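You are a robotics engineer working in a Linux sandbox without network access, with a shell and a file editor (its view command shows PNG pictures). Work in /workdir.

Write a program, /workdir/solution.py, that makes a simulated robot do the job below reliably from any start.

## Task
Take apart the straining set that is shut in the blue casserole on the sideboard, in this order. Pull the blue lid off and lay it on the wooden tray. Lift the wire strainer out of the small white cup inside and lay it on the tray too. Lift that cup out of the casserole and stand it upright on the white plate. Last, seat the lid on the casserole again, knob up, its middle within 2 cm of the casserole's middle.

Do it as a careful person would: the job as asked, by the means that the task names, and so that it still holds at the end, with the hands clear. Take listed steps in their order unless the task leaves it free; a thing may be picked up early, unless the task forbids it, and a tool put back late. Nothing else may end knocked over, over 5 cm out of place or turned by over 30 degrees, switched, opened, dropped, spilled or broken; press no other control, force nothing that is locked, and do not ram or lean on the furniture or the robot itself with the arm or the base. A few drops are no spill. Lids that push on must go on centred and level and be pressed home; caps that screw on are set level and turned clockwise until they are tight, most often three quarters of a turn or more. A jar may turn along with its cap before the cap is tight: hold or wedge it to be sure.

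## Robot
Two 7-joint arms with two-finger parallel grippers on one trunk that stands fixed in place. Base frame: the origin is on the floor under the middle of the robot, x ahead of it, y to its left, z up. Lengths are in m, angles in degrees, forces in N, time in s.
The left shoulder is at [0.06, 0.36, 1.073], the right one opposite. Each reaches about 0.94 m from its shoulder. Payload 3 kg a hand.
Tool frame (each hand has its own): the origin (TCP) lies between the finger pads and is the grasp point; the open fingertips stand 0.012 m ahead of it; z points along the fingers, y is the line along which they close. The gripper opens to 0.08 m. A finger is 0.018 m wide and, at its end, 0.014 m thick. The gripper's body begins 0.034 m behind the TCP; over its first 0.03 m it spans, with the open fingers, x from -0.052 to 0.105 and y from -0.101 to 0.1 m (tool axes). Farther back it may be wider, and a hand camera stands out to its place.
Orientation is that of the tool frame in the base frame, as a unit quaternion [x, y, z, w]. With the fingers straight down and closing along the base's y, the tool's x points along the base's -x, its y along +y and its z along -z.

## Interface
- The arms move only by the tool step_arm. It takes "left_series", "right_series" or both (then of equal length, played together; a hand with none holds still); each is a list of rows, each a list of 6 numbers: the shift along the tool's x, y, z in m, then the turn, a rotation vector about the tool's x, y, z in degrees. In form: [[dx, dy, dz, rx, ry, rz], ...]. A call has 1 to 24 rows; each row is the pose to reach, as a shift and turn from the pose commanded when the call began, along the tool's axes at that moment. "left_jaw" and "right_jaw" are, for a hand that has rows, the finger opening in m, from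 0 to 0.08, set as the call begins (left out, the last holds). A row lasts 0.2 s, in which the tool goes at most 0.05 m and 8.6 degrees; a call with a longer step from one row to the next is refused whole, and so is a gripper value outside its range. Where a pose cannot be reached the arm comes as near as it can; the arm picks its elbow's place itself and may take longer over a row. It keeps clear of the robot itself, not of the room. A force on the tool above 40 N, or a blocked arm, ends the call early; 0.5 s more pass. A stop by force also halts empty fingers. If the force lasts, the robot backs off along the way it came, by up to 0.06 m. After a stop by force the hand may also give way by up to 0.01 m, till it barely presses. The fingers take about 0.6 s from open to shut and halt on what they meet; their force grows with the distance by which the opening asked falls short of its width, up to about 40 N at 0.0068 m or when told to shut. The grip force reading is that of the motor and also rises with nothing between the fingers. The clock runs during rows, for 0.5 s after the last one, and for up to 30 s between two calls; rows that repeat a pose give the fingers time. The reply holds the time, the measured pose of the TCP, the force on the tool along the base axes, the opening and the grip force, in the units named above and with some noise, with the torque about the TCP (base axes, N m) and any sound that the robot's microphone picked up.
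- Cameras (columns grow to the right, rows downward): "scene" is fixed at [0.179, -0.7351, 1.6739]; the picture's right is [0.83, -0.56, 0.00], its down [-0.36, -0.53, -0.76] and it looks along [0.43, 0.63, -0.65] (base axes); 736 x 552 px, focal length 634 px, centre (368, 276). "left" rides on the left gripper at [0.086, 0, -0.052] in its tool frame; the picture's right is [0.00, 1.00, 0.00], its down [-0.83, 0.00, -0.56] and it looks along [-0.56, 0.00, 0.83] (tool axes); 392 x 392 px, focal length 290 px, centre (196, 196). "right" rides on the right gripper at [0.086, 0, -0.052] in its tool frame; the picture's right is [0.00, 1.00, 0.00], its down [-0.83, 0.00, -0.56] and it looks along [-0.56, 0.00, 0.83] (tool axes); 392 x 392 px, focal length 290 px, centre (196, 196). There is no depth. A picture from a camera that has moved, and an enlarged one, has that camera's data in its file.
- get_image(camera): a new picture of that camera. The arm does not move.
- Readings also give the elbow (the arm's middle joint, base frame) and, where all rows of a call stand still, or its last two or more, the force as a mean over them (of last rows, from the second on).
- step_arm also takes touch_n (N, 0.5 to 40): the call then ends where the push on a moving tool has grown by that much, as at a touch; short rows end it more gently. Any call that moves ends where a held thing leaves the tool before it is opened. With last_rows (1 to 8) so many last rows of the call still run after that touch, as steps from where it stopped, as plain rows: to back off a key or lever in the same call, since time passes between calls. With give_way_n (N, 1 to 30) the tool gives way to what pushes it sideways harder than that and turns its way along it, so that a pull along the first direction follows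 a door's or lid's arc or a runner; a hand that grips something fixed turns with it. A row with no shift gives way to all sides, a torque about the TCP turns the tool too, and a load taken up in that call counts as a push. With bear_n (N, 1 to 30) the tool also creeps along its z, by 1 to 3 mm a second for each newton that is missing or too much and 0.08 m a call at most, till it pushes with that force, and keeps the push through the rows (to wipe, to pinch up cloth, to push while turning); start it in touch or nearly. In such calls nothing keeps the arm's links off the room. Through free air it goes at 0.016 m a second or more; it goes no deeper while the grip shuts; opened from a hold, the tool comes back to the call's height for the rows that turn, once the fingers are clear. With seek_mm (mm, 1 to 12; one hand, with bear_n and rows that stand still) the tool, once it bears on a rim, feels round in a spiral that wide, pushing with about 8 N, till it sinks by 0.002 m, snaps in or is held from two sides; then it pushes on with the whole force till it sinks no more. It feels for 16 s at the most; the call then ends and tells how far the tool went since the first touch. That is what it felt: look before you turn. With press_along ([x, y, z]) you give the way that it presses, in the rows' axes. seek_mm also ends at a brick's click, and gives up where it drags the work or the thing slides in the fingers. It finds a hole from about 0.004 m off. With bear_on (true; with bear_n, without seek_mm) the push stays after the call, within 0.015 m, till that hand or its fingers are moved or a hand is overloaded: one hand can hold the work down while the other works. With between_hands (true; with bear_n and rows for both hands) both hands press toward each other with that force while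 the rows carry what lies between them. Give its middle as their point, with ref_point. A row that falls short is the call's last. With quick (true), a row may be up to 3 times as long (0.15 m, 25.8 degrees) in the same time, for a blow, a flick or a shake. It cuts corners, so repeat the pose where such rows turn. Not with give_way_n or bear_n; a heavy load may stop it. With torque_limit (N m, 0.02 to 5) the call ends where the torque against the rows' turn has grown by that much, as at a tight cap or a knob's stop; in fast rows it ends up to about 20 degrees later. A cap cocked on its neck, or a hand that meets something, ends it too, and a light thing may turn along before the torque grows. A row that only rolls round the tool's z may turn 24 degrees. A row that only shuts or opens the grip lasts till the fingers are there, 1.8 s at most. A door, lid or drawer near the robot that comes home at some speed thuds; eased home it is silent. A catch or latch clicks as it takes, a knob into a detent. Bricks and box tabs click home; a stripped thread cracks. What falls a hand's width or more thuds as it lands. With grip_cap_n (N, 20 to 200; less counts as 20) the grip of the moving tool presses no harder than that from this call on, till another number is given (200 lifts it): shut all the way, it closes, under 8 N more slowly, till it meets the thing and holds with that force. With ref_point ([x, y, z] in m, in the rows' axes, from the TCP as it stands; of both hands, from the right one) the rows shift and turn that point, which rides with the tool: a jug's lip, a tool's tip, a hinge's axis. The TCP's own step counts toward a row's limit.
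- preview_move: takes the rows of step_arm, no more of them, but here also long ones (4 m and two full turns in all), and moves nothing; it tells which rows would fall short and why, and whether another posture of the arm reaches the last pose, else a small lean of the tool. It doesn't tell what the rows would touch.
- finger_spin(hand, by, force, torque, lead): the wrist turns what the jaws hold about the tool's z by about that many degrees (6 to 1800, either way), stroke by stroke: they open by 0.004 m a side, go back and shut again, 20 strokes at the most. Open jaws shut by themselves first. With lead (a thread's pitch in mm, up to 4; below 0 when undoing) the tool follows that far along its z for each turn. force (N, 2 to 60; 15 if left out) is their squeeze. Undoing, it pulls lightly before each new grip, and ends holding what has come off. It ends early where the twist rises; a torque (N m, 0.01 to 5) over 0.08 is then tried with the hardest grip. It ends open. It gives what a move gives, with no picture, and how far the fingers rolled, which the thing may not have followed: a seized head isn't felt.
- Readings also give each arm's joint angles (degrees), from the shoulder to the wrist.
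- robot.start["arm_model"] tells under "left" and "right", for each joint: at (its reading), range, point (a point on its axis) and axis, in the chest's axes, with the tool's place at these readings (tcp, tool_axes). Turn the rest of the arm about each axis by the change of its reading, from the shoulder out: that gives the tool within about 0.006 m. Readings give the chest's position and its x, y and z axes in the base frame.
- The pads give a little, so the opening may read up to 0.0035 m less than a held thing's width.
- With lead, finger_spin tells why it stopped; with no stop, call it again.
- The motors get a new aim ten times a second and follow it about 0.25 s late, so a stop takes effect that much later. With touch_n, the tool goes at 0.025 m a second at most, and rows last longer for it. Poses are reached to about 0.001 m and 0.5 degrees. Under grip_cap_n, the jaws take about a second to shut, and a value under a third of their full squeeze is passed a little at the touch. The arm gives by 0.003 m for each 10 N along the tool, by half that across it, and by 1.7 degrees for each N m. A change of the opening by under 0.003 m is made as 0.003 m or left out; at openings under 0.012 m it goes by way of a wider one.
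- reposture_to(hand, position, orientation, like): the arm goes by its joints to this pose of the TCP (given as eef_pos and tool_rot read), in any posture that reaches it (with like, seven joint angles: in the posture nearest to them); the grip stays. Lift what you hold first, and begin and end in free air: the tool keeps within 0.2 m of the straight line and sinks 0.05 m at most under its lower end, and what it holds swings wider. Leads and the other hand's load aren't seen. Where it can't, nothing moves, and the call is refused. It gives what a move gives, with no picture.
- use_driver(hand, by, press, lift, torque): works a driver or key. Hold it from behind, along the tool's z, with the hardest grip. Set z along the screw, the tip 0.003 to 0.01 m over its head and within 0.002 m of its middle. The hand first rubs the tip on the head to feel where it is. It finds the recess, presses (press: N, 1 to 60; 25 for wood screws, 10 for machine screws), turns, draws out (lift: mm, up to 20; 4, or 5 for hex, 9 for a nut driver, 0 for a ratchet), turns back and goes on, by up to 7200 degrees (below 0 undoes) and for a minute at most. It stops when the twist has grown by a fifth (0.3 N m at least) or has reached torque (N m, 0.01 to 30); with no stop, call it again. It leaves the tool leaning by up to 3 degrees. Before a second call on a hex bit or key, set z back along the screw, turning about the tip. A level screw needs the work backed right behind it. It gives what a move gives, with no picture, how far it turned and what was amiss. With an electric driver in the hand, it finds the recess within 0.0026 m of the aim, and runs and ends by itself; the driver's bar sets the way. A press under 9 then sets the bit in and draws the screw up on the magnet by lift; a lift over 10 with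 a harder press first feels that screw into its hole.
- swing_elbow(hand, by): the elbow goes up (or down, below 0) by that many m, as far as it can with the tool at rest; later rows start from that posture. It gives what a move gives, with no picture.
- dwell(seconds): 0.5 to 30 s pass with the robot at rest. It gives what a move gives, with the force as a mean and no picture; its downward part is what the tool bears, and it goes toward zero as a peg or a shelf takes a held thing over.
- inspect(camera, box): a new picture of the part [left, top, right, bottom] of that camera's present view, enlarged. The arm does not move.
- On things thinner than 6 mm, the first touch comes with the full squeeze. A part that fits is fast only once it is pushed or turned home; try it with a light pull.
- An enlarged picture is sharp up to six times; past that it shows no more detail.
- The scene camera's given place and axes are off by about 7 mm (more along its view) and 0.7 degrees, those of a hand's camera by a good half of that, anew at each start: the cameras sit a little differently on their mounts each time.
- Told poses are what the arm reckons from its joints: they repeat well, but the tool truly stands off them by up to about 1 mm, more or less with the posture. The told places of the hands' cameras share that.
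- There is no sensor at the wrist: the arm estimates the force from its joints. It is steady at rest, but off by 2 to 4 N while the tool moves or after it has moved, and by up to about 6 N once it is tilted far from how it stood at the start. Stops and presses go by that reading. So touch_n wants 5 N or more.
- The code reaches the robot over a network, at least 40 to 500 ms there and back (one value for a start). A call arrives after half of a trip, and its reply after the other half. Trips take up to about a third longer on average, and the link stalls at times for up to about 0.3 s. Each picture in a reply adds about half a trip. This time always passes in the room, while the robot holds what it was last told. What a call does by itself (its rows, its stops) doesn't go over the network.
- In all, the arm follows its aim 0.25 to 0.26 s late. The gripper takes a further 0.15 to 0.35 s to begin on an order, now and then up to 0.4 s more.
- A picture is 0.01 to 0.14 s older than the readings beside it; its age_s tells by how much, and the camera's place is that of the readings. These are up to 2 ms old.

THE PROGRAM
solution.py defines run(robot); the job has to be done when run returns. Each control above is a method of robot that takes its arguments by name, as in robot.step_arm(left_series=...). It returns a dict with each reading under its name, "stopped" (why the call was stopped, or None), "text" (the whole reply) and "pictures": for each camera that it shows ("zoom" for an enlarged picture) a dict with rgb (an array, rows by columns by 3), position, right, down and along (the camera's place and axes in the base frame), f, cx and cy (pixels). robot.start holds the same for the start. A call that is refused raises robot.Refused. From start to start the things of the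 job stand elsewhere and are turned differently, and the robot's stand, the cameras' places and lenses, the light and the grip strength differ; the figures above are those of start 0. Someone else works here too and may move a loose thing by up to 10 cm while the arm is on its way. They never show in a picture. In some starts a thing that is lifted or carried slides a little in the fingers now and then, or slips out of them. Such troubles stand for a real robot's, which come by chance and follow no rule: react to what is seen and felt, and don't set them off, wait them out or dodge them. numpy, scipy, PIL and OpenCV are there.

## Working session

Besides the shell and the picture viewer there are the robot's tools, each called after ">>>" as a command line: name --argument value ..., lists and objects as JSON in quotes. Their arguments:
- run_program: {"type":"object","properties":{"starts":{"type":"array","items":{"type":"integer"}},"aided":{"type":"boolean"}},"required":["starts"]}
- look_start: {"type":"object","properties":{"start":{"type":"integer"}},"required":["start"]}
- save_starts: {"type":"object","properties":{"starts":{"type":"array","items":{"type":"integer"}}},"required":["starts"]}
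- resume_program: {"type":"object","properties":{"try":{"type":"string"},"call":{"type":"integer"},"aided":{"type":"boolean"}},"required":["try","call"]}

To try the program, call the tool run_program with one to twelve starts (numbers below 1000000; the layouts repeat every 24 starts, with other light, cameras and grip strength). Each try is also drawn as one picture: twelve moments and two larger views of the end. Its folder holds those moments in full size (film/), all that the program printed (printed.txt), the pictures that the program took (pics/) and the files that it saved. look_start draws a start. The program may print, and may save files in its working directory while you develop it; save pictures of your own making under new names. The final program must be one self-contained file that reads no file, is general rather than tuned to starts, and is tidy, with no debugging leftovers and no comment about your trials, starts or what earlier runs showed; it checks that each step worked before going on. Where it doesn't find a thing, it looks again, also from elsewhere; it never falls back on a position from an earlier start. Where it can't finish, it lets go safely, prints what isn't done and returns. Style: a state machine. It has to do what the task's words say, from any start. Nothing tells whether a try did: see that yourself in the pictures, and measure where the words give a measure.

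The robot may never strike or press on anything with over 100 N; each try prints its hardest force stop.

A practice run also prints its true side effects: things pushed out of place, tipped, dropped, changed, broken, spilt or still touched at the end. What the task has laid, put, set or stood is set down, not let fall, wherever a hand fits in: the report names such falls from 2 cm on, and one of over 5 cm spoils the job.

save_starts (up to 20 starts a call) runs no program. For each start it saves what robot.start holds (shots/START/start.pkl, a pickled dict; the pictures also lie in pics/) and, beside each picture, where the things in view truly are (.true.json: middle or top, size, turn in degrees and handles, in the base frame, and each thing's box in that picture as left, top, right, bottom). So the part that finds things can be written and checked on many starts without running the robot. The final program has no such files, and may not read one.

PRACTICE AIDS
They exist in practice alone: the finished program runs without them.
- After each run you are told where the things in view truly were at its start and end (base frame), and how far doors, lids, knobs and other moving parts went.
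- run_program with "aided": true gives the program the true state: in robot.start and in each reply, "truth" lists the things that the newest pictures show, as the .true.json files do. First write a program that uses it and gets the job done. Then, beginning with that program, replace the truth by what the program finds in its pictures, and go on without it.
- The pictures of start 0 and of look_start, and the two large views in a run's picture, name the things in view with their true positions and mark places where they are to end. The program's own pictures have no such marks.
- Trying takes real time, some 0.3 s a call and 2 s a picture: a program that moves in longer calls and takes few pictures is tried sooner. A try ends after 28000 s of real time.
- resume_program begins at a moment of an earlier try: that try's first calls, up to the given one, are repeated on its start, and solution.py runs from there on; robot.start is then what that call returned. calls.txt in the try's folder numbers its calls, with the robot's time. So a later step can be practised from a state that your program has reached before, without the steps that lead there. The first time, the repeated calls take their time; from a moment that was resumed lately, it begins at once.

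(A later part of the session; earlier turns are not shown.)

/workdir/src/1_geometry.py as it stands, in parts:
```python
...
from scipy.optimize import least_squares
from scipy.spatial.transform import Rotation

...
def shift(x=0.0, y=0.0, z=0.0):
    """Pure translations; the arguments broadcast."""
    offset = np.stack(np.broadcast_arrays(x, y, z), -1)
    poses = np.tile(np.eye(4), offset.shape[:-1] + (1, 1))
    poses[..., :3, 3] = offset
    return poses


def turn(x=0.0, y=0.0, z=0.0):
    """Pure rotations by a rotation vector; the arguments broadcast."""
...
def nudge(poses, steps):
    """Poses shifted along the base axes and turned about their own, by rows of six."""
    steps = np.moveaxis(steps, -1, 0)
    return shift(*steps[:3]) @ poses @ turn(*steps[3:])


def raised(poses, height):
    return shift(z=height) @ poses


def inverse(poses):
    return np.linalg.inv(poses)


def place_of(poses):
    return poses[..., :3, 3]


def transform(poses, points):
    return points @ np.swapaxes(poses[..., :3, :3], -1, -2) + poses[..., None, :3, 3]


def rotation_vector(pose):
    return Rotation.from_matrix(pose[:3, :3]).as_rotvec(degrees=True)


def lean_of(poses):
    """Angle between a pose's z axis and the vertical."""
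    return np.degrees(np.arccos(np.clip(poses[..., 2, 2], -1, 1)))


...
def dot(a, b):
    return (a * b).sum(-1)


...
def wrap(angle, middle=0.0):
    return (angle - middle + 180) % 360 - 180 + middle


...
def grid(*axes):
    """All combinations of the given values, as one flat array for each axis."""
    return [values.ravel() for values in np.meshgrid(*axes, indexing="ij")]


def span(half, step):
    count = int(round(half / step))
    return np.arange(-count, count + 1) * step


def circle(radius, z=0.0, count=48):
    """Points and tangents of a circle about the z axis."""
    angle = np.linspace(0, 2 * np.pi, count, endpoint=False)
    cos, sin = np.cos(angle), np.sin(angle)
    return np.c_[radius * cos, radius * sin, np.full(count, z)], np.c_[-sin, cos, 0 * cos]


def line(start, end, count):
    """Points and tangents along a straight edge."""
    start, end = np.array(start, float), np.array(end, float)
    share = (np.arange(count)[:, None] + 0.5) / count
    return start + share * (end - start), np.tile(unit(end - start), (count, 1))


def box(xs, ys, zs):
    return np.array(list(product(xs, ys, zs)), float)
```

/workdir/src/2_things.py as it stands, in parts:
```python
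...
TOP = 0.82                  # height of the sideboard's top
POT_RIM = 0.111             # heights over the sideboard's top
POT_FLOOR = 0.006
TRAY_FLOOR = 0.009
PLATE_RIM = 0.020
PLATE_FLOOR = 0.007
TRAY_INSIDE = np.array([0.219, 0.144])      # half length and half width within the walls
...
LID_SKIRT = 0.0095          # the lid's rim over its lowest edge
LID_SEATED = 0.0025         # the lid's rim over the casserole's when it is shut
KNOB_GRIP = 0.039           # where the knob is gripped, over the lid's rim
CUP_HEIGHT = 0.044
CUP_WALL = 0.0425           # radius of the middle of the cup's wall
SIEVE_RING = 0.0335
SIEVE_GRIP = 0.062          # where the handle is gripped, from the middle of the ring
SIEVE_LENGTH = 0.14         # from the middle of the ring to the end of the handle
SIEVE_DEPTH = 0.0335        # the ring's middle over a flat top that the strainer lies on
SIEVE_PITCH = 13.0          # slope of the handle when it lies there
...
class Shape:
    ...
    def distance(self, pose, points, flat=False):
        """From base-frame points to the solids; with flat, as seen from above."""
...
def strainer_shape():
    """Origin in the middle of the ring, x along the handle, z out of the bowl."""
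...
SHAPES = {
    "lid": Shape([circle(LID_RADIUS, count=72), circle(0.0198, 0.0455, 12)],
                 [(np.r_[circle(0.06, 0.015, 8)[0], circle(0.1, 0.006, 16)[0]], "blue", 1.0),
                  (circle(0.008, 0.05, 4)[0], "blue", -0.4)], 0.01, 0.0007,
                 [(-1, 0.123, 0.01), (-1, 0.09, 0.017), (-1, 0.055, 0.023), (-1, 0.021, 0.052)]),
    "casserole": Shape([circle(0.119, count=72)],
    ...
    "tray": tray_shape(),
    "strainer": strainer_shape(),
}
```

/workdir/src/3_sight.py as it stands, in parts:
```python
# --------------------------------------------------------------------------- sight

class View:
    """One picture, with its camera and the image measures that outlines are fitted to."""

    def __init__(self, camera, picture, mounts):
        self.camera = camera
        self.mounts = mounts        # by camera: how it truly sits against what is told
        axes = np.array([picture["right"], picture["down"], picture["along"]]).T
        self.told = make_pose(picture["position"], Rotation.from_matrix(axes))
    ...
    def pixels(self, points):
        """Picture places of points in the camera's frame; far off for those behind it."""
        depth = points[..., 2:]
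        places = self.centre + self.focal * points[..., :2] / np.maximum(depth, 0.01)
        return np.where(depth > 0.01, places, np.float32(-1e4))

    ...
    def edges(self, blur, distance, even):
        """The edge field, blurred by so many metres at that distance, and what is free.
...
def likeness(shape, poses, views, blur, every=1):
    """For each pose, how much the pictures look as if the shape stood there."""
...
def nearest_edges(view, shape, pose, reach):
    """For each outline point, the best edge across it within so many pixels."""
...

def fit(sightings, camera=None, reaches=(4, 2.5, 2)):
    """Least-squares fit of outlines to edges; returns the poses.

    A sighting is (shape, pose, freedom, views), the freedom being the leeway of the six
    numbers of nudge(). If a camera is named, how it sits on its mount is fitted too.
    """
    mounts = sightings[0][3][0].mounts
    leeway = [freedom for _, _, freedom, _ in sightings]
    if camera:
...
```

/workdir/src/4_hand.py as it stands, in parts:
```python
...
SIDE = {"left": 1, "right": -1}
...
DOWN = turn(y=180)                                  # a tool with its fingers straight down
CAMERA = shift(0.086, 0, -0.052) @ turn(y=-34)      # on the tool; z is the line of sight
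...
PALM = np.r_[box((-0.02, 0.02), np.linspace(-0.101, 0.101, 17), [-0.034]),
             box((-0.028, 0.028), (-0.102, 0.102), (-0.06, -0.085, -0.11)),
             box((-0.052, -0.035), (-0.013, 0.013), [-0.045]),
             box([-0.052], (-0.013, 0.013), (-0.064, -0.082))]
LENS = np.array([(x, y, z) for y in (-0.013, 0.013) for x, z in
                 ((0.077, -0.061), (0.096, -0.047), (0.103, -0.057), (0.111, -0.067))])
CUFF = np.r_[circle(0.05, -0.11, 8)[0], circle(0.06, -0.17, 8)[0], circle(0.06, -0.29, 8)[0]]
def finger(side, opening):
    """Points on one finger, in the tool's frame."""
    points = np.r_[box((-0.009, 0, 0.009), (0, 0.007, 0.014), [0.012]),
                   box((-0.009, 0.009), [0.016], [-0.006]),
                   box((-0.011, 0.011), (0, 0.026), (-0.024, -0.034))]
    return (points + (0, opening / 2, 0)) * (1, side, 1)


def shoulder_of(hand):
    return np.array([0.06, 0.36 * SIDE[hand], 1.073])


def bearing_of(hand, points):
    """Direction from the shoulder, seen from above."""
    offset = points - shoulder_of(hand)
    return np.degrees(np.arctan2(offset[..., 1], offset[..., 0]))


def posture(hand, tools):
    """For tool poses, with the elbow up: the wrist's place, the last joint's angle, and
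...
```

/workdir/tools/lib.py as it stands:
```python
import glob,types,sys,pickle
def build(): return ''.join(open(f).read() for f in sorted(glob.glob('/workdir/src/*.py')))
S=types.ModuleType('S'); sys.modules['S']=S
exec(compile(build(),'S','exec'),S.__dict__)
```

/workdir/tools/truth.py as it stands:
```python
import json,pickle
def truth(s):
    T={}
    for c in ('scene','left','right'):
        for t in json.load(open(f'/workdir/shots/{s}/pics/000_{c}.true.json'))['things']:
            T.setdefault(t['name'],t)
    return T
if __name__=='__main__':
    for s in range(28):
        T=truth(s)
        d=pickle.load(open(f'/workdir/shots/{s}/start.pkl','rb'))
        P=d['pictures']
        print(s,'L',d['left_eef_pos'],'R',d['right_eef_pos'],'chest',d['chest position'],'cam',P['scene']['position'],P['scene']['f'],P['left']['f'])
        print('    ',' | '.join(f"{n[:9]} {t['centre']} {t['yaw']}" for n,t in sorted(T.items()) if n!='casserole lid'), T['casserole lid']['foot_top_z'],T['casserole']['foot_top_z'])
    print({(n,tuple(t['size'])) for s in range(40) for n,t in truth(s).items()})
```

```bash
cd /workdir && python3 - <<'E'
s=open('src/2_things.py').read()
s=s.replace('''KNOB_GRIP = 0.039           # where the knob is gripped, over the lid's rim
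CUP_HEIGHT = 0.044
''','''KNOB_GRIP = 0.042           # where the knob is gripped, over the lid's rim
CUP_HEIGHT = 0.046
''')
s=s.replace('''SIEVE_GRIP = 0.062          # where the handle is gripped, from the middle of the ring
''','')
s=s.replace('''    "strainer": strainer_shape(),
}

''','''    "strainer": strainer_shape(),
}

# How each thing may lie: (height over the sideboard's top, slope).
STANCES = {
    "lid": [(POT_RIM + LID_SEATED, 0), (TRAY_FLOOR + LID_SKIRT, 0), (0.05, 0), (0.085, 0)],
    "casserole": [(POT_RIM, 0)],
    "plate": [(PLATE_RIM, 0)],
    "cup": [(POT_FLOOR + CUP_HEIGHT, 0)],
    "tray": [(0, 0)],
    "strainer": [(0.085, 21), (0.07, 12), (0.055, 0), (TRAY_FLOOR + SIEVE_DEPTH, SIEVE_PITCH)],
}
# The leeway of a search, as the six numbers of nudge().
FREEDOM = {
    "lid": np.array([0.012, 0.012, 0.008, 4, 4, 0]),
    "casserole": np.array([0.012, 0.012, 0, 0, 0, 0]),
    "plate": np.array([0.012, 0.012, 0, 0, 0, 0]),
    "cup": np.array([0.004, 0.004, 0.003, 2, 2, 0]),
    "tray": np.array([0.02, 0.02, 0, 0, 0, 7]),
    "strainer": np.array([0.005, 0.005, 0.005, 5, 5, 4]),
}
SLIDING = np.array([1, 1, 0, 0, 0, 1])      # the part of that leeway that keeps it level


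def stances(name, place):
    """The poses that a thing may have at that place."""
    headings = {"tray": np.arange(0, 180, 15), "strainer": np.arange(0, 360, 8)}.get(name, [0])
    return np.concatenate([shift(*place[:2], TOP + height) @ turn(z=headings) @ turn(y=slope)
                           for height, slope in STANCES[name]])

''')
open('src/2_things.py','w').write(s)

s=open('src/3_sight.py').read()
a=s.index('def fit(sightings'); 
s=s[:a]+'''def solve(sightings, mounts=None):
    """Least-squares fit of outlines to matched edges; returns the poses.

    A sighting is (shape, pose, freedom, matches), and a match is (view, its nearest_edges).
    If the cameras' mounts are given, these are fitted too.
    """
    cameras = list(mounts or ())
    leeway = np.array([sighting[2] for sighting in sightings]
                      + [MOUNT_LEEWAY * (2 if name == "scene" else 1) for name in cameras])
    loose = leeway > 0

    def poses_for(values):
        steps = np.zeros(leeway.shape)
        steps[loose] = values * leeway[loose]
        for camera, step in zip(cameras, steps[len(sightings):]):
            mounts[camera] = nudge(np.eye(4), step)
        return [nudge(sighting[1], step) for sighting, step in zip(sightings, steps)]

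    def misfit(values):
        errors = [np.zeros(0)]
        for pose, (shape, _, _, matches) in zip(poses_for(values), sightings):
            for view, (target, across, good, _) in matches:
                places = view.pixels(transform(inverse(view.pose) @ pose, shape.points))
                errors.append(dot(places - target, across)[good])
        errors = np.concatenate(errors)
        return np.r_[values, 0.7 * np.sign(errors) * np.sqrt(np.log1p((errors / 0.7) ** 2))]

    return poses_for(least_squares(misfit, np.zeros(loose.sum()), max_nfev=40, ftol=1e-4).x)


def fit(shape, pose, freedom, views):
    """Draw a pose that is nearly right onto the edges."""
    for reach in (4, 2.5, 2):
        matches = [(view, nearest_edges(view, shape, pose, reach)) for view in views]
        pose = solve([(shape, pose, freedom, matches)])[0]
    return pose


def support(shape, pose, views):
    """The share of the visible outline that lies on edges, and how much of it is visible."""
    matches = [nearest_edges(view, shape, pose, 2) for view in views]
    good = sum(match[2].sum() for match in matches)
    seen = sum(match[3].sum() for match in matches)
    return good / max(seen, 1), seen / len(shape.points)


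def search(shape, seeds, freedom, views, keep=6):
    """The pose near one of the seeds that matches the pictures best, and its likeness."""
    random = np.random.default_rng(0)
    scores = likeness(shape, seeds, views, shape.coarse, every=2)
    best = []
    while len(best) < keep and scores.max() > -np.inf:
        best.append(seeds[scores.argmax()])
        apart = np.linalg.norm(place_of(seeds) - place_of(best[-1]), axis=-1)
        scores[apart < 3 * shape.coarse] = -np.inf
    best = np.array(best)
    for scale in np.geomspace(1, 0.12, 9):
        steps = random.normal(size=(len(best), 120, 6)) * freedom * scale
        steps[:, 0] = 0
        tries = nudge(best[:, None], steps)
        blur = max(shape.coarse * scale, shape.fine, 0.002)
        scores = likeness(shape, tries.reshape(-1, 4, 4), views, blur).reshape(len(best), -1)
        best = tries[np.arange(len(best)), scores.argmax(1)]
    return best[scores.max(1).argmax()], scores.max()


def locate(name, views, guesses, radius, sliding=False, rough=False):
    """The thing's pose within that radius of one of the guesses, or None if it isn't seen.

    With sliding it keeps the guess's height and slope; with rough, the cameras need not agree.
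    """
    shape, freedom = SHAPES[name], FREEDOM[name] * (SLIDING if sliding else 1)
    x, y = grid(*[span(radius, 1.5 * freedom[0])] * 2)
    near = np.hypot(x, y) <= radius + freedom[0]
    seeds = (shift(x[near], y[near])[:, None] @ guesses).reshape(-1, 4, 4)
    pose, score = search(shape, seeds, freedom, views)
    least_score, least_share = CONVINCING[name]
    if score < least_score:
        return None
    pose = fit(shape, pose, freedom, views)
    share, seen = support(shape, pose, views)
    return pose if seen >= 0.25 and (rough or share >= least_share) else None


'''
s=s.replace('''# --------------------------------------------------------------------------- sight

''','''# --------------------------------------------------------------------------- sight

MOUNT_LEEWAY = np.array([0.003] * 3 + [0.3] * 3)    # how far a hand's camera may sit off
# The least likeness and support at which a thing counts as found.
CONVINCING = {"lid": (0.6, 0.6), "casserole": (0.3, 0.6), "plate": (1.2, 0.6),
              "cup": (0.25, 0.5), "tray": (0.7, 0.5), "strainer": (0.45, 0.55)}


''')
open('src/3_sight.py','w').write(s)
E
cat >> src/4_hand.py <<'E'


def looking(target, heading, slant, distance):
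    """Tool poses whose camera looks at the target, slant degrees off the vertical."""
    return (shift(*target) @ turn(z=heading) @ DOWN @ turn(y=-slant) @ shift(z=-distance)
            @ inverse(CAMERA))


def heading_and_lean(tool):
    """A tool's orientation as a turn about the vertical and then a level rotation vector."""
    _, _, z, w = Rotation.from_matrix((tool @ DOWN)[:3, :3]).as_quat()
    heading = 2 * np.degrees(np.arctan2(z, w))
    return heading, rotation_vector(tool @ DOWN @ turn(z=-heading))


def route(hand, start, end, pace):
    """Poses along a straight line, turning the way round that the last joint allows."""
    ends = np.array([start, end])
    (heading, lean), (last_heading, last_lean) = map(heading_and_lean, ends)
    turning = SIDE[hand] * np.diff(posture(hand, ends)[1]) + np.diff(bearing_of(hand, place_of(ends)))
    turning = wrap(last_heading - heading, turning[0])
    travel, leaning = place_of(end) - place_of(start), last_lean - lean
    count = 1 + int(max(np.linalg.norm(travel) / pace, np.linalg.norm([turning, *leaning]) / 7))
    share = np.arange(1, count + 1) / count
    return (shift(*(place_of(start) + share[:, None] * travel).T)
            @ turn(*(lean + share[:, None] * leaning).T) @ turn(z=heading + share * turning) @ DOWN)


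E
cat > src/5_plan.py <<'E'
# ------------------------------------------------------------------------ planning

CARRY_HEIGHT = TOP + 0.185      # of the TCP: what it holds then clears the casserole
OPENING = {"lid": 0.076, "strainer": 0.032, "cup": 0.03}


@dataclass
class Plan:
    """Tool poses for one transfer; hold is the tool's pose in the held thing's frame."""
    hand: str
    cost: float
    hold: np.ndarray
    grasp: np.ndarray
    release: np.ndarray


def strain(margin, ample):
    """A cost that is 0 for an ample margin, 1 for a vanishing one and infinite for none."""
    return np.where(margin > 0, (1 - np.minimum(margin / ample, 1)) ** 2, np.inf)


def hover(tools):
    """The poses straight above these, at the height for carrying."""
    return raised(tools, np.maximum(CARRY_HEIGHT - tools[..., 2, 3], 0.03))


def grips(name):
    """Ways to hold a thing: the hold, the grasps that lead to it, and what these cost.

    The lid is held by its knob, the cup by its wall and the strainer by its handle. A grasp
    may be rolled about the wall or the handle; the thing lines up as the fingers shut.
    """
    if name == "lid":
        seats, tilts = [shift(z=KNOB_GRIP)], span(50, 5)
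        spin, roll = grid(np.arange(0, 360, 10), [0])
    elif name == "cup":
        seats = [shift(x=CUP_WALL, z=-0.004) @ turn(z=way) for way in (-90, 90)]
        tilts = span(30, 6)
        spin, roll = grid(np.arange(0, 360, 6), span(24, 8))
    else:
        seats = [shift(x=along, z=0.003) @ turn(z=way)
                 for along, way in product((0.058, 0.08, 0.1), (0, 180))]
        tilts = span(40, 8)
        spin, roll = grid([0], span(30, 3))
    for seat, tilt in product(seats, tilts):
        tool = DOWN @ turn(y=tilt)
        cost = (tilt / 40) ** 2 + (roll / (12 if name == "cup" else 30)) ** 2 + 10 * seat[0, 3]
        yield seat @ tool, turn(z=spin) @ seat @ turn(x=roll) @ tool, cost


class Layout:
    """Where the things are believed to be, and how the hands may go among them."""

    def __init__(self, lid, plate, tray):
        pot = raised(lid, -LID_SEATED)
        hidden = raised(pot, -POT_RIM / 2)
        self.poses = {"lid": lid, "casserole": pot, "plate": plate, "tray": tray,
                      "cup": hidden, "strainer": hidden}
        self.on = dict.fromkeys(("lid", "cup", "strainer"), "casserole")

    def place(self, name):
        return place_of(self.poses[name])

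    def update(self, name, pose):
        """Note a thing's new pose; what rests on it goes along."""
        motion = pose @ inverse(self.poses[name])
        for rider, base in self.on.items():
            if base == name:
                self.poses[rider] = motion @ self.poses[rider]
        self.poses[name] = pose

    def room(self, points):
        """How far points lie within the outline round the robot and the things.

        The walls are not looked for, but they cannot be inside of that outline.
        """
        corners = [shoulder_of(hand) + circle(0.3, count=12)[0] for hand in SIDE]
        corners += [transform(self.poses[name], SHAPES[name].points[::4])
                    for name in ("casserole", "plate")]
        corners += [transform(self.poses["tray"], box((-0.23, 0.23), (-0.155, 0.155), [0]))]
        sides = ConvexHull(np.concatenate(corners)[:, :2]).equations
        return -(points[..., :2] @ sides[:, :2].T + sides[:, 2]).max(-1)

    def clearance(self, points, but=None):
        """How far points are from the sideboard's top and from the things."""
        return np.min([points[..., 2] - TOP] + [SHAPES[name].distance(pose, points)
                      for name, pose in self.poses.items() if name != but], axis=0)

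    def cost(self, hand, tools, name=None):
        """How awkward tool poses are, with the fingers open round the named thing."""
        wrist, twist, spare = posture(hand, tools)
        if name:
            spare = np.minimum(spare, posture(hand, hover(tools))[2])
        cost = 2 * strain(spare, 0.04) + (twist / 200) ** 2
        able = np.isfinite(cost)
        fingers = transform(tools[able], np.concatenate(
            [finger(side, OPENING.get(name, 0.08)) for side in (-1, 1)]))
        body = transform(tools[able], np.r_[PALM, LENS, CUFF])
        gap = np.minimum(self.clearance(body, name).min(-1), self.clearance(wrist[able], name) - 0.07)
        cost[able] += (4 * strain(gap - 0.002, 0.018)
                       + 2 * strain(self.clearance(fingers, name).min(-1), 0.008)
                       + 3 * strain(self.room(body).min(-1) + 0.03, 0.05))
        return cost

    def lookouts(self, hand, target, distance, swings):
        """Tool poses for pictures of the target, from about these sides of the arm's line."""
        swing, slant, stretch = grid(span(90, 10), (20, 27, 34, 42, 50, 58), (1, 1.2, 1.5, 2, 2.5))
        tools = looking(target, bearing_of(hand, target) + swing, slant, distance * stretch)
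        cost = self.cost(hand, tools) + ((slant - 30) / 20) ** 2 + 3 * (stretch - 1)
        cost[tools[:, 2, 3] < CARRY_HEIGHT + 0.02] = np.inf
        if not np.isfinite(cost.min()):
            return []
        return [tools[np.argmin(cost + ((swing - wanted) / 30) ** 2)] for wanted in swings]

    def margin_in_tray(self, name, poses):
        """How far a thing at these poses keeps from the tray's walls."""
        points = transform(inverse(self.poses["tray"]) @ poses, SHAPES[name].points[::2])
        return (TRAY_INSIDE - abs(points[..., :2])).min((-2, -1))

    def rests(self, name, goal):
        """Poses in which a thing may be set down on its goal, and what they cost."""
        base, spins = self.poses[goal], np.arange(0, 360, 10)
        if goal == "casserole":
            return raised(base, LID_SEATED) @ turn(z=spins), np.zeros(len(spins))
        if goal == "plate":
            x, y, spin = grid(span(0.012, 0.012), span(0.012, 0.012), spins)
            poses = base @ shift(x, y, PLATE_FLOOR - PLATE_RIM + CUP_HEIGHT) @ turn(z=spin)
            return poses, np.hypot(x, y) / 0.02
        if name == "lid":
            x, y, spin = grid((-0.086, -0.078, 0.078, 0.086), span(0.01, 0.01), spins)
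            poses = base @ shift(x, y, TRAY_FLOOR + LID_SKIRT) @ turn(z=spin)
            roll, neighbour = 0, "strainer"
        else:
            x, y, spin, roll = grid(span(0.18, 0.02), span(0.1, 0.02), spins, span(12, 12))
            poses = (base @ shift(x, y, TRAY_FLOOR + SIEVE_DEPTH) @ turn(z=spin)
                     @ turn(y=SIEVE_PITCH) @ turn(x=roll))
            neighbour = "lid"
        cost = 3 * strain(self.margin_in_tray(name, poses) - 0.006, 0.016) + (roll / 12) ** 2
        if self.on[neighbour] == "tray":
            points = transform(poses, SHAPES[name].points[::2])
            gap = SHAPES[neighbour].distance(self.poses[neighbour], points, flat=True).min(-1)
            cost += 3 * strain(gap - 0.008, 0.035)
        return poses[np.isfinite(cost)], cost[np.isfinite(cost)]

    def release(self, hand, name, hold, rests):
        """The best tool pose to set a thing down in, held that way, and its cost."""
        poses, cost = rests
        if len(poses) == 0:
            return None, np.inf
        cost = cost + self.cost(hand, poses @ hold, name)
        return poses[cost.argmin()] @ hold, cost.min()

    def plan(self, name, goal):
        """The least awkward way to take a thing to its goal, or None if there is none."""
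        options = []
        for hand, (hold, grasps, cost) in product(SIDE, grips(name)):
            grasps = self.poses[name] @ grasps
            cost = cost + self.cost(hand, grasps, name)
            options.append(Plan(hand, cost.min(), hold, grasps[cost.argmin()], None))
        rests, best, least = self.rests(name, goal), None, np.inf
        for option in sorted(options, key=lambda option: option.cost):
            if option.cost >= least:
                break
            option.release, cost = self.release(option.hand, name, option.hold, rests)
            option.cost += cost
            if option.cost < least:
                best, least = option, option.cost
        return best


E
sed -i 's/^from scipy.spatial.transform import Rotation/from scipy.spatial import ConvexHull\nfrom scipy.spatial.transform import Rotation/' src/1_geometry.py
cat > tools/t_plan.py <<'E'
import sys,time; sys.path.insert(0,'tools')
from lib import S; from S import *
from truth import truth
def layout(s):
    T=truth(s); c=T['casserole']
    L=Layout(shift(*c['centre'][:2],TOP+POT_RIM+LID_SEATED),shift(*T['white plate']['centre'][:2],TOP+PLATE_RIM),shift(*T['wooden tray']['centre'][:2],TOP)@turn(z=T['wooden tray']['yaw']))
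    F=shift(*c['centre'][:2],0)@turn(z=c['yaw'])
    return L,F
def desc(L,p,name):
    o='%-5s %.1f'%(p.hand,p.cost)
    for t in (p.grasp,p.release):
        w,tw,sp=posture(p.hand,t)
        body=transform(t,np.r_[PALM,LENS,CUFF]); f=transform(t,np.concatenate([finger(s,OPENING[name]) for s in(-1,1)]))
        o+=' [lean %2.0f tw %4.0f sp %3.0f b %2.0f f %2.0f rm %3.0f]'%(180-lean_of(t),tw,sp*1e3,min(99,L.clearance(body,name).min()*1e3),min(99,L.clearance(f,name).min()*1e3),L.room(body).min()*1e3)
    return o
if __name__=='__main__':
  for s in range(24):
    L,F=layout(s); t0=time.time()
    for k,(name,goal) in enumerate((('lid','tray'),('strainer','tray'),('cup','plate'),('lid','casserole'))):
        if k==1:
            L.poses['cup']=F@shift(0,-.045,.872); L.poses['strainer']=F@shift(.04,-.045,.9055)@turn(z=180)@turn(y=21.5)
        p=L.plan(name,goal)
        if p is None: print(s,name,'NONE'); break
        x=''
        if name=='strainer':
            g=inverse(L.poses[name])@p.grasp; x='s %.3f z %s x %.1f'%(p.hold[0,3],np.round(g[:3,2],2),p.hold[0,0])
        print('%2d %-8s'%(s,name),desc(L,p,name),x,'%.1fs'%(time.time()-t0) if k==3 else '')
        L.poses[name]=p.release@inverse(p.hold); L.on[name]=goal
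E
python3 tools/t_plan.py > /tmp/plan.txt; for n in ' lid' strainer cup; do grep "$n" /tmp/plan.txt; done
```

```text
 0 lid      right 0.6 [lean 25 tw  -49 sp  39 b 47 f 69 rm  92] [lean 25 tw    7 sp  37 b 48 f 37 rm  89]  
 1 lid      right 0.1 [lean  0 tw    3 sp  85 b 79 f 69 rm  80] [lean  0 tw    1 sp  81 b 54 f 39 rm  50]  
 1 lid      right 0.0 [lean  0 tw    1 sp  81 b 54 f 39 rm  50] [lean  0 tw    3 sp  85 b 79 f 69 rm  80]  1.2s
 2 lid      right 0.1 [lean  0 tw   -5 sp  69 b 79 f 69 rm  83] [lean  0 tw   -2 sp  80 b 65 f 39 rm  50]  
 2 lid      right 0.0 [lean  0 tw   -2 sp  80 b 65 f 39 rm  50] [lean  0 tw   -5 sp  69 b 79 f 69 rm  83]  1.0s
 3 lid      right 0.1 [lean  0 tw   -0 sp  90 b 79 f 69 rm  59] [lean  0 tw    1 sp  81 b 51 f 39 rm  47]  
 3 lid      right 0.0 [lean  0 tw    1 sp  81 b 51 f 39 rm  47] [lean  0 tw   -0 sp  90 b 79 f 69 rm  59]  1.3s
 4 lid      right 0.1 [lean  0 tw    4 sp  74 b 79 f 69 rm 150] [lean  0 tw   -2 sp  74 b 66 f 39 rm  69]  
 4 lid      right 0.0 [lean  0 tw   -2 sp  74 b 66 f 39 rm  69] [lean  0 tw    4 sp  74 b 79 f 69 rm 150]  1.4s
 5 lid      right 1.5 [lean 35 tw  -88 sp  43 b 29 f 69 rm 170] [lean 35 tw   34 sp  24 b 20 f 37 rm 123]  
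 5 lid      right 1.3 [lean 35 tw   34 sp  24 b 20 f 37 rm 123] [lean 35 tw  -88 sp  43 b 29 f 69 rm 170]  1.4s
 6 lid      right 0.1 [lean  0 tw    3 sp  72 b 79 f 69 rm 151] [lean  0 tw   -3 sp  49 b 50 f 39 rm  97]  
 6 lid      right 0.0 [lean  0 tw   -3 sp  49 b 50 f 39 rm  97] [lean  0 tw    3 sp  72 b 79 f 69 rm 151]  1.5s
 7 lid      right 0.1 [lean  0 tw    3 sp  83 b 79 f 69 rm  92] [lean  0 tw   -1 sp  54 b 54 f 39 rm 130]  
 7 lid      right 0.0 [lean  0 tw   -1 sp  54 b 54 f 39 rm 130] [lean  0 tw    3 sp  83 b 79 f 69 rm  92]  1.3s
 8 lid      right 0.1 [lean  0 tw    1 sp  86 b 79 f 69 rm 135] [lean  0 tw    4 sp  63 b 66 f 39 rm  82]  
 8 lid      right 0.0 [lean  0 tw    4 sp  63 b 66 f 39 rm  82] [lean  0 tw    1 sp  86 b 79 f 69 rm 135]  1.6s
 9 lid      right 0.1 [lean  0 tw    2 sp  78 b 79 f 69 rm  77] [lean  0 tw   -1 sp  65 b 51 f 39 rm  47]  
 9 lid      right 0.0 [lean  0 tw   -1 sp  65 b 51 f 39 rm  47] [lean  0 tw    2 sp  78 b 79 f 69 rm  77]  1.4s
10 lid      right 0.1 [lean  0 tw    4 sp  78 b 79 f 69 rm  58] [lean  0 tw   -1 sp  54 b 69 f 39 rm  65]  
10 lid      right 0.0 [lean  0 tw   -1 sp  54 b 69 f 39 rm  65] [lean  0 tw    4 sp  78 b 79 f 69 rm  58]  1.5s
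11 lid      right 0.1 [lean  0 tw   -1 sp  71 b 79 f 69 rm  58] [lean  0 tw    4 sp  51 b 69 f 39 rm 100]  
11 lid      right 0.0 [lean  0 tw    4 sp  51 b 69 f 39 rm 100] [lean  0 tw   -1 sp  71 b 79 f 69 rm  58]  1.4s
12 lid      right 0.1 [lean  0 tw   -2 sp  69 b 79 f 69 rm  75] [lean  0 tw    3 sp  45 b 50 f 39 rm  96]  
12 lid      right 0.0 [lean  0 tw    3 sp  45 b 50 f 39 rm  96] [lean  0 tw   -2 sp  69 b 79 f 69 rm  75]  1.6s
13 lid      right 0.1 [lean  0 tw    4 sp  74 b 79 f 69 rm  85] [lean  0 tw    2 sp  81 b 66 f 39 rm  76]  
13 lid      right 0.0 [lean  0 tw    2 sp  81 b 66 f 39 rm  76] [lean  0 tw    4 sp  74 b 79 f 69 rm  85]  1.5s
14 lid      right 0.1 [lean  0 tw    4 sp  91 b 79 f 69 rm  77] [lean  0 tw    0 sp  59 b 69 f 39 rm  53]  
14 lid      right 0.0 [lean  0 tw    0 sp  59 b 69 f 39 rm  53] [lean  0 tw    4 sp  91 b 79 f 69 rm  77]  1.4s
15 lid      right 0.1 [lean  0 tw   -1 sp  75 b 79 f 69 rm  84] [lean  0 tw    1 sp  46 b 50 f 39 rm  93]  
15 lid      right 0.0 [lean  0 tw    1 sp  46 b 50 f 39 rm  93] [lean  0 tw   -1 sp  75 b 79 f 69 rm  84]  1.6s
16 lid      right 0.1 [lean  0 tw   -4 sp  73 b 79 f 69 rm 128] [lean  0 tw   -1 sp  40 b 69 f 39 rm  53]  
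16 lid      right 0.0 [lean  0 tw   -1 sp  40 b 69 f 39 rm  53] [lean  0 tw   -4 sp  73 b 79 f 69 rm 128]  1.5s
17 lid      right 0.1 [lean  0 tw    5 sp  95 b 79 f 69 rm 154] [lean  0 tw   -3 sp  76 b 51 f 39 rm  94]  
17 lid      right 0.0 [lean  0 tw   -3 sp  76 b 51 f 39 rm  94] [lean  0 tw    5 sp  95 b 79 f 69 rm 154]  1.5s
18 lid      right 0.1 [lean  0 tw   -4 sp  80 b 79 f 69 rm 101] [lean  0 tw    2 sp  75 b 69 f 39 rm  65]  
18 lid      right 0.0 [lean  0 tw    2 sp  75 b 69 f 39 rm  65] [lean  0 tw   -4 sp  80 b 79 f 69 rm 101]  1.6s
19 lid      right 0.3 [lean 15 tw    5 sp  47 b 66 f 69 rm  92] [lean 15 tw   -6 sp  42 b 47 f 38 rm  94]  
19 lid      right 0.2 [lean 15 tw   -6 sp  42 b 47 f 38 rm  94] [lean 15 tw    5 sp  47 b 66 f 69 rm  92]  1.4s
20 lid      right 0.9 [lean 30 tw  -69 sp  42 b 38 f 69 rm 132] [lean 30 tw   22 sp  31 b 41 f 37 rm  90]  
21 lid      right 2.3 [lean 35 tw  -86 sp  39 b 29 f 69 rm 185] [lean 35 tw    5 sp  11 b 17 f 37 rm 138]  
21 lid      right 2.1 [lean 35 tw    5 sp  11 b 17 f 37 rm 138] [lean 35 tw  -86 sp  39 b 29 f 69 rm 185]  1.2s
22 lid      right 0.1 [lean  0 tw   -2 sp  76 b 79 f 69 rm 138] [lean  0 tw    1 sp  66 b 50 f 39 rm  96]  
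22 lid      right 0.0 [lean  0 tw    1 sp  66 b 50 f 39 rm  96] [lean  0 tw   -2 sp  76 b 79 f 69 rm 138]  1.2s
23 lid      right 0.1 [lean  0 tw   -3 sp  74 b 79 f 69 rm 131] [lean  0 tw   -2 sp  60 b 52 f 39 rm  95]  
23 lid      right 0.0 [lean  0 tw   -2 sp  60 b 52 f 39 rm  95] [lean  0 tw   -3 sp  74 b 79 f 69 rm 131]  1.3s
0 strainer NONE
 1 strainer right 2.0 [lean 20 tw  -74 sp 110 b 14 f  7 rm  35] [lean 11 tw   20 sp  40 b 27 f 10 rm  41] s 0.058 z [ 0.41  0.33 -0.85] x -0.9 
 2 strainer right 10.8 [lean 24 tw  -64 sp  25 b  7 f  6 rm  14] [lean  5 tw -161 sp  14 b 21 f  3 rm  82] s 0.058 z [ 0.14  0.35 -0.92] x -1.0 
 3 strainer right 2.0 [lean 20 tw  -66 sp  72 b 14 f  7 rm  18] [lean 11 tw   31 sp  50 b 27 f 10 rm  41] s 0.058 z [ 0.41  0.33 -0.85] x -0.9 
 4 strainer right 2.5 [lean 20 tw  -54 sp  59 b 14 f  7 rm 115] [lean 11 tw  -80 sp  23 b 27 f 10 rm 141] s 0.058 z [ 0.41  0.33 -0.85] x -0.9 
 5 strainer right 6.6 [lean 29 tw   85 sp  44 b 13 f  6 rm 116] [lean 27 tw -159 sp   5 b 18 f  9 rm  33] s 0.058 z [ 0.64  0.35 -0.68] x 0.8 
 6 strainer right 2.1 [lean 20 tw  -68 sp  90 b 14 f  7 rm 112] [lean 11 tw  -70 sp  46 b 27 f 10 rm  26] s 0.058 z [ 0.41  0.33 -0.85] x -0.9 
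 7 strainer right 2.2 [lean 20 tw  -74 sp 108 b 14 f  7 rm  43] [lean 11 tw  -81 sp  71 b 27 f 10 rm  26] s 0.058 z [ 0.41  0.33 -0.85] x -0.9 
 8 strainer right 2.5 [lean 23 tw  -54 sp 109 b 14 f  6 rm  70] [lean  3 tw  -53 sp  23 b 29 f 11 rm 183] s 0.058 z [ 0.28  0.39 -0.88] x -1.0 
 9 strainer right 2.1 [lean 20 tw  -67 sp  98 b 14 f  7 rm  36] [lean 11 tw   47 sp  38 b 22 f 10 rm  13] s 0.058 z [ 0.41  0.33 -0.85] x -0.9 
10 strainer right 3.2 [lean 21 tw  -60 sp 108 b 11 f  7 rm  -2] [lean  3 tw    9 sp  26 b 23 f 11 rm 118] s 0.058 z [ 0.28  0.34 -0.9 ] x -1.0 
11 strainer right 2.2 [lean 20 tw  -70 sp  89 b 14 f  7 rm  14] [lean 11 tw  -93 sp  73 b 27 f 10 rm  26] s 0.058 z [ 0.41  0.33 -0.85] x -0.9 
12 strainer right 2.1 [lean 20 tw  -64 sp  83 b 14 f  7 rm  33] [lean 11 tw  -68 sp  37 b 27 f 10 rm  26] s 0.058 z [ 0.41  0.33 -0.85] x -0.9 
13 strainer right 2.2 [lean 23 tw  -68 sp 111 b 14 f  6 rm  18] [lean  3 tw  -45 sp  34 b 23 f 11 rm 178] s 0.058 z [ 0.28  0.39 -0.88] x -1.0 
14 strainer right 2.3 [lean 20 tw  -63 sp  75 b 14 f  7 rm  32] [lean 11 tw   78 sp  50 b 18 f 10 rm  28] s 0.058 z [ 0.41  0.33 -0.85] x -0.9 
15 strainer right 2.1 [lean 20 tw  -62 sp  92 b 14 f  7 rm  41] [lean 11 tw   70 sp  41 b 27 f 10 rm  41] s 0.058 z [ 0.41  0.33 -0.85] x -0.9 
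16 strainer right 2.4 [lean 20 tw  -65 sp  90 b 14 f  7 rm  93] [lean 11 tw   84 sp  46 b 18 f 10 rm  28] s 0.058 z [ 0.41  0.33 -0.85] x -0.9 
17 strainer right 2.2 [lean 20 tw  -63 sp  90 b 14 f  7 rm 113] [lean 11 tw   38 sp  55 b 18 f 10 rm 117] s 0.058 z [ 0.41  0.33 -0.85] x -0.9 
18 strainer right 2.0 [lean 23 tw  -59 sp 118 b 14 f  6 rm  38] [lean  3 tw    8 sp  45 b 23 f 11 rm  92] s 0.058 z [ 0.28  0.39 -0.88] x -1.0 
19 strainer right 9.7 [lean 30 tw  -80 sp  93 b  3 f  5 rm  20] [lean 13 tw -153 sp  12 b 17 f  9 rm  70] s 0.058 z [ 0.    0.36 -0.93] x -1.0 
20 strainer NONE
21 strainer right 6.0 [lean 29 tw   87 sp  41 b 13 f  6 rm 130] [lean 27 tw -194 sp   5 b 18 f  9 rm  33] s 0.058 z [ 0.64  0.35 -0.68] x 0.8 
22 strainer right 2.1 [lean 20 tw  -70 sp  97 b 14 f  7 rm  97] [lean 11 tw  -61 sp  64 b 27 f 10 rm  26] s 0.058 z [ 0.41  0.33 -0.85] x -0.9 
23 strainer right 2.1 [lean 20 tw  -64 sp  91 b 14 f  7 rm  88] [lean 11 tw  -58 sp  49 b 27 f 10 rm  26] s 0.058 z [ 0.41  0.33 -0.85] x -0.9 
 1 cup      right 2.5 [lean 12 tw  -49 sp  80 b  8 f 28 rm  32] [lean 12 tw   76 sp  55 b 57 f 15 rm  27]  
 2 cup      right 2.7 [lean 12 tw  -50 sp  61 b  8 f 28 rm  38] [lean 12 tw   86 sp  42 b 37 f 15 rm  35]  
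 3 cup      right 2.8 [lean 12 tw   81 sp  52 b  8 f 28 rm  16] [lean 12 tw -105 sp  46 b 57 f 15 rm  42]  
 4 cup      left  2.6 [lean 12 tw  -37 sp  96 b  8 f 28 rm 113] [lean 12 tw   83 sp  49 b 57 f 15 rm  11]  
 5 cup      left  2.3 [lean 12 tw    3 sp  97 b  8 f 28 rm 108] [lean 12 tw    1 sp  54 b 57 f 15 rm  89]  
 6 cup      left  2.6 [lean 12 tw  -23 sp  62 b  8 f 28 rm 110] [lean 12 tw   82 sp  50 b 57 f 15 rm  12]  
 7 cup      right 3.1 [lean 18 tw   61 sp  76 b  7 f 28 rm  40] [lean 18 tw -105 sp  40 b 21 f 14 rm  37]  
 8 cup      left  2.6 [lean 12 tw  -31 sp  97 b  8 f 28 rm  90] [lean 12 tw   77 sp  43 b 57 f 15 rm  13]  
 9 cup      right 3.0 [lean 12 tw   78 sp  53 b  8 f 28 rm  34] [lean 12 tw -116 sp  40 b 57 f 15 rm  21]  
10 cup      right 2.6 [lean 12 tw  -39 sp  75 b  8 f 28 rm  10] [lean 12 tw   54 sp  84 b 57 f 15 rm  23]  
11 cup      right 2.6 [lean 12 tw   73 sp  45 b  8 f 28 rm  11] [lean 12 tw  -26 sp  88 b 53 f 15 rm  25]  
12 cup      right 2.5 [lean 12 tw   80 sp  38 b  8 f 28 rm  30] [lean 12 tw  -21 sp  93 b 53 f 15 rm  25]  
13 cup      right 2.5 [lean 12 tw  -46 sp  67 b  8 f 28 rm  40] [lean 12 tw   60 sp  86 b 57 f 15 rm  21]  
14 cup      left  3.1 [lean 18 tw   87 sp  36 b  7 f 28 rm  25] [lean 18 tw  -29 sp  99 b 54 f 14 rm  21]  
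15 cup      left  2.6 [lean 12 tw  -26 sp  96 b  8 f 28 rm  39] [lean 12 tw   67 sp  37 b 57 f 15 rm  11]  
16 cup      left  2.6 [lean 12 tw  -24 sp  86 b  8 f 28 rm  90] [lean 12 tw   82 sp  40 b 57 f 15 rm  17]  
17 cup      left  3.0 [lean 18 tw   87 sp  41 b  7 f 28 rm 107] [lean 18 tw  -22 sp 106 b 54 f 14 rm  21]  
18 cup      left  2.5 [lean 12 tw  -28 sp  63 b  8 f 28 rm  57] [lean 12 tw   78 sp  39 b 57 f 15 rm  14]  
19 cup      right 2.4 [lean 12 tw   52 sp  90 b  8 f 28 rm  24] [lean 12 tw  -24 sp  55 b 57 f 15 rm  27]  
21 cup      left  2.3 [lean 12 tw    2 sp  90 b  8 f 28 rm 121] [lean 12 tw   -2 sp  54 b 57 f 15 rm  72]  
22 cup      right 2.5 [lean 12 tw  -43 sp  71 b  8 f 28 rm  92] [lean 12 tw   53 sp  52 b 26 f 15 rm  18]  
23 cup      left  2.5 [lean 12 tw  -25 sp  92 b  8 f 28 rm  85] [lean 12 tw   79 sp  38 b 46 f 15 rm  17]  
```

```bash
cd /workdir && python3 - <<'E'
s=open('src/5_plan.py').read()
a=s.index('    def rests(self'); b=s.index('    def release(self')
s=s[:a]+'''    def cost_in_tray(self, name, poses, neighbour, its_pose):
        """What it costs to lay a thing that near the tray's walls and another thing."""
        points = transform(poses, SHAPES[name].points[::2])
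        gap = SHAPES[neighbour].distance(its_pose, points, flat=True).min(-1)
        return (3 * strain(self.margin_in_tray(name, poses) - 0.006, 0.014)
                + 3 * strain(gap - 0.008, 0.022))

    def strainer_spots(self, lid):
        """Where the strainer has room on the tray beside a lid at that pose, and the cost."""
        x, y, spin = grid(span(0.18, 0.015), span(0.105, 0.015), np.arange(0, 360, 10))
        spots = self.poses["tray"] @ shift(x, y, TRAY_FLOOR + SIEVE_DEPTH) @ turn(z=spin)
        cost = self.cost_in_tray("strainer", spots, "lid", lid)
        return spots[np.isfinite(cost)], cost[np.isfinite(cost)]

    def lid_spots(self):
        """Where the lid has room on the tray and leaves the strainer a spot within reach."""
        x, y = grid((-0.086, -0.078, 0.078, 0.086), span(0.008, 0.008))
        spots = self.poses["tray"] @ shift(x, y, TRAY_FLOOR + LID_SKIRT)
        if self.on["strainer"] == "tray":
            return spots, self.cost_in_tray("lid", spots, "strainer", self.poses["strainer"])
        cost = 3 * strain(self.margin_in_tray("lid", spots) - 0.006, 0.014)
        for index, spot in enumerate(spots):
            left_over, its_cost = self.strainer_spots(spot)
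            handles = place_of(left_over @ shift(x=SIEVE_GRIPS[0]))
            far = np.min([np.linalg.norm((handles - shoulder_of(hand))[:, :2], axis=1)
                          for hand in SIDE], axis=0)
            cost[index] += np.min(its_cost + 50 * np.maximum(far - 0.75, 0))
        return spots, cost

    def rests(self, name, goal):
        """Poses in which a thing may be set down on its goal, and what they cost."""
        turns = turn(z=np.arange(0, 360, 10))
        extra = np.zeros(len(turns))
        if goal == "casserole":
            spots, cost = raised(self.poses[goal], LID_SEATED)[None], np.zeros(1)
        elif goal == "plate":
            x, y = grid(span(0.012, 0.012), span(0.012, 0.012))
            spots = self.poses[goal] @ shift(x, y, PLATE_FLOOR - PLATE_RIM + CUP_HEIGHT)
            cost = np.hypot(x, y) / 0.02
        elif name == "lid":
            spots, cost = self.lid_spots()
        else:
            # It rests on its round bowl, so the handle may be a little raised or rolled.
            spots, cost = self.strainer_spots(self.poses["lid"])
            raising, roll = grid((0, 6, 12), span(24, 12))
            turns = turn(y=SIEVE_PITCH - raising) @ turn(x=roll)
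            extra = (raising / 8) ** 2 + (roll / 18) ** 2
        poses, cost = (spots[:, None] @ turns).reshape(-1, 4, 4), (cost[:, None] + extra).ravel()
        return poses[np.isfinite(cost)], cost[np.isfinite(cost)]

'''+s[b:]
a=s.index('    def release(self'); b=s.index('    def plan(self')
s=s[:a]+'''    def release(self, hand, name, hold, rests):
        """The best tool pose to set a thing down in, held that way, and its cost."""
        tools, cost = rests[0] @ hold, rests[1]
        likely = np.argsort(cost + arm_cost(hand, tools))[:800]
        if len(likely) == 0:
            return None, np.inf
        tools, cost = tools[likely], cost[likely] + self.cost(hand, tools[likely], name)
        return tools[cost.argmin()], cost.min()

'''+s[b:]
s=s.replace('''        wrist, twist, spare = posture(hand, tools)
        if name:
            spare = np.minimum(spare, posture(hand, hover(tools))[2])
        cost = 2 * strain(spare, 0.04) + (twist / 200) ** 2
        able = np.isfinite(cost)
''','''        cost = arm_cost(hand, tools)
        if name:
            cost = np.maximum(cost, arm_cost(hand, hover(tools)))
        able = np.isfinite(cost)
        wrist = posture(hand, tools[able])[0]
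''').replace('self.clearance(wrist[able], name)','self.clearance(wrist, name)')
s=s.replace('''def hover(tools):''','''def arm_cost(hand, tools):
    _, twist, spare = posture(hand, tools)
    return 2 * strain(spare, 0.04) + (twist / 200) ** 2


def hover(tools):''')
s=s.replace("product((0.058, 0.08, 0.1), (0, 180))","product(SIEVE_GRIPS, (0, 180))")
s=s.replace('''        tool = DOWN @ turn(y=tilt)
''','''        tool = DOWN @ turn(y=tilt)
        if SHAPES[name].distance(np.eye(4), transform(seat @ tool, np.r_[PALM, LENS])).min() < 0.004:
            continue
''').replace("tilts = span(40, 8)","tilts = span(36, 6)")
open('src/5_plan.py','w').write(s)
s=open('src/2_things.py').read()
s=s.replace("SIEVE_LENGTH =","SIEVE_GRIPS = (0.058, 0.08, 0.1)        # places on the handle, from the middle of the ring\nSIEVE_LENGTH =")
open('src/2_things.py','w').write(s)
E
python3 tools/t_plan.py > /tmp/plan.txt; grep -E "^( 0| 2| 4| 5| 8|19|20|21) " /tmp/plan.txt; grep -c NONE /tmp/plan.txt
```

```text
 0 lid      right 7.4 [lean 25 tw  -49 sp  39 b 47 f 69 rm  92] [lean 25 tw    7 sp  37 b 48 f 37 rm  89]  
 2 lid      right 0.8 [lean 30 tw   65 sp  38 b 38 f 69 rm  82] [lean 30 tw   23 sp  31 b 44 f 37 rm  67]  
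 2 strainer right 2.0 [lean 20 tw  -70 sp  50 b 14 f  7 rm  42] [lean 11 tw   32 sp  43 b 27 f 10 rm  33] s 0.058 z [ 0.41  0.33 -0.85] x -0.9 
 2 cup      right 2.7 [lean 12 tw  -50 sp  61 b  8 f 28 rm  38] [lean 12 tw   86 sp  42 b 37 f 15 rm  35]  
 2 lid      right 0.8 [lean 30 tw   23 sp  31 b 44 f 37 rm  67] [lean 30 tw   65 sp  38 b 38 f 69 rm  82]  1.6s
 4 lid      right 0.0 [lean  0 tw    4 sp  74 b 79 f 69 rm 150] [lean  0 tw   -2 sp  74 b 66 f 39 rm  69]  
 4 strainer right 2.2 [lean 20 tw  -54 sp  59 b 14 f  7 rm 115] [lean 11 tw -105 sp  38 b 20 f 10 rm  58] s 0.058 z [ 0.41  0.33 -0.85] x -0.9 
 4 cup      left  2.7 [lean 12 tw  -37 sp  96 b  8 f 28 rm 113] [lean 12 tw   83 sp  49 b 57 f 15 rm  11]  
 4 lid      right 0.0 [lean  0 tw   -2 sp  74 b 66 f 39 rm  69] [lean  0 tw    4 sp  74 b 79 f 69 rm 150]  1.7s
 5 lid      right 3.8 [lean 40 tw  -97 sp  43 b 21 f 69 rm 173] [lean 40 tw   15 sp  11 b 19 f 37 rm  59]  
 5 strainer right 3.7 [lean 23 tw  -88 sp  83 b 15 f  6 rm  92] [lean  5 tw  101 sp  13 b 21 f 11 rm 148] s 0.058 z [ 0.31  0.39 -0.87] x -1.0 
 5 cup      left  2.3 [lean 12 tw    3 sp  97 b  8 f 28 rm 108] [lean 12 tw    1 sp  54 b 57 f 15 rm  89]  
 5 lid      right 2.3 [lean 40 tw   15 sp  11 b 19 f 37 rm  59] [lean 40 tw  -97 sp  43 b 21 f 69 rm 173]  1.8s
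 8 lid      right 0.0 [lean  0 tw    1 sp  86 b 79 f 69 rm 135] [lean  0 tw    4 sp  63 b 66 f 39 rm  82]  
 8 strainer right 2.3 [lean 23 tw  -55 sp 114 b 15 f  6 rm  73] [lean  5 tw  -97 sp  28 b 28 f 11 rm  97] s 0.058 z [ 0.31  0.39 -0.87] x -1.0 
 8 cup      left  2.6 [lean 12 tw  -31 sp  97 b  8 f 28 rm  90] [lean 12 tw   77 sp  43 b 57 f 15 rm  13]  
 8 lid      right 0.0 [lean  0 tw    4 sp  63 b 66 f 39 rm  82] [lean  0 tw    1 sp  86 b 79 f 69 rm 135]  1.7s
19 lid      right 3.2 [lean 40 tw  -97 sp  45 b 21 f 69 rm  77] [lean 40 tw   -6 sp   0 b 26 f 37 rm  79]  
19 strainer right 2.1 [lean 20 tw  -93 sp  91 b 14 f  7 rm  26] [lean 11 tw  -30 sp  50 b 20 f 10 rm 130] s 0.058 z [ 0.41  0.33 -0.85] x -0.9 
19 cup      right 2.4 [lean 12 tw   52 sp  90 b  8 f 28 rm  24] [lean 12 tw  -24 sp  55 b 57 f 15 rm  27]  
19 lid      right 3.2 [lean 40 tw   -6 sp   0 b 26 f 37 rm  79] [lean 40 tw  -97 sp  45 b 21 f 69 rm  77]  1.6s
20 lid      right 10.5 [lean 30 tw  -69 sp  42 b 38 f 69 rm 132] [lean 30 tw   22 sp  31 b 41 f 37 rm  90]  
20 strainer NONE
21 lid      right 4.9 [lean 40 tw  -96 sp  38 b 21 f 69 rm 188] [lean 40 tw   29 sp  10 b 19 f 37 rm  64]  
21 strainer right 4.7 [lean 28 tw   88 sp  37 b 16 f  7 rm 123] [lean 31 tw -128 sp  21 b 20 f  9 rm 127] s 0.058 z [ 0.59  0.37 -0.72] x 0.8 
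21 cup      left  2.3 [lean 12 tw    2 sp  90 b  8 f 28 rm 121] [lean 12 tw   -2 sp  54 b 57 f 15 rm  72]  
21 lid      right 2.4 [lean 40 tw   29 sp  10 b 19 f 37 rm  64] [lean 40 tw  -96 sp  38 b 21 f 69 rm 188]  1.9s
2
```

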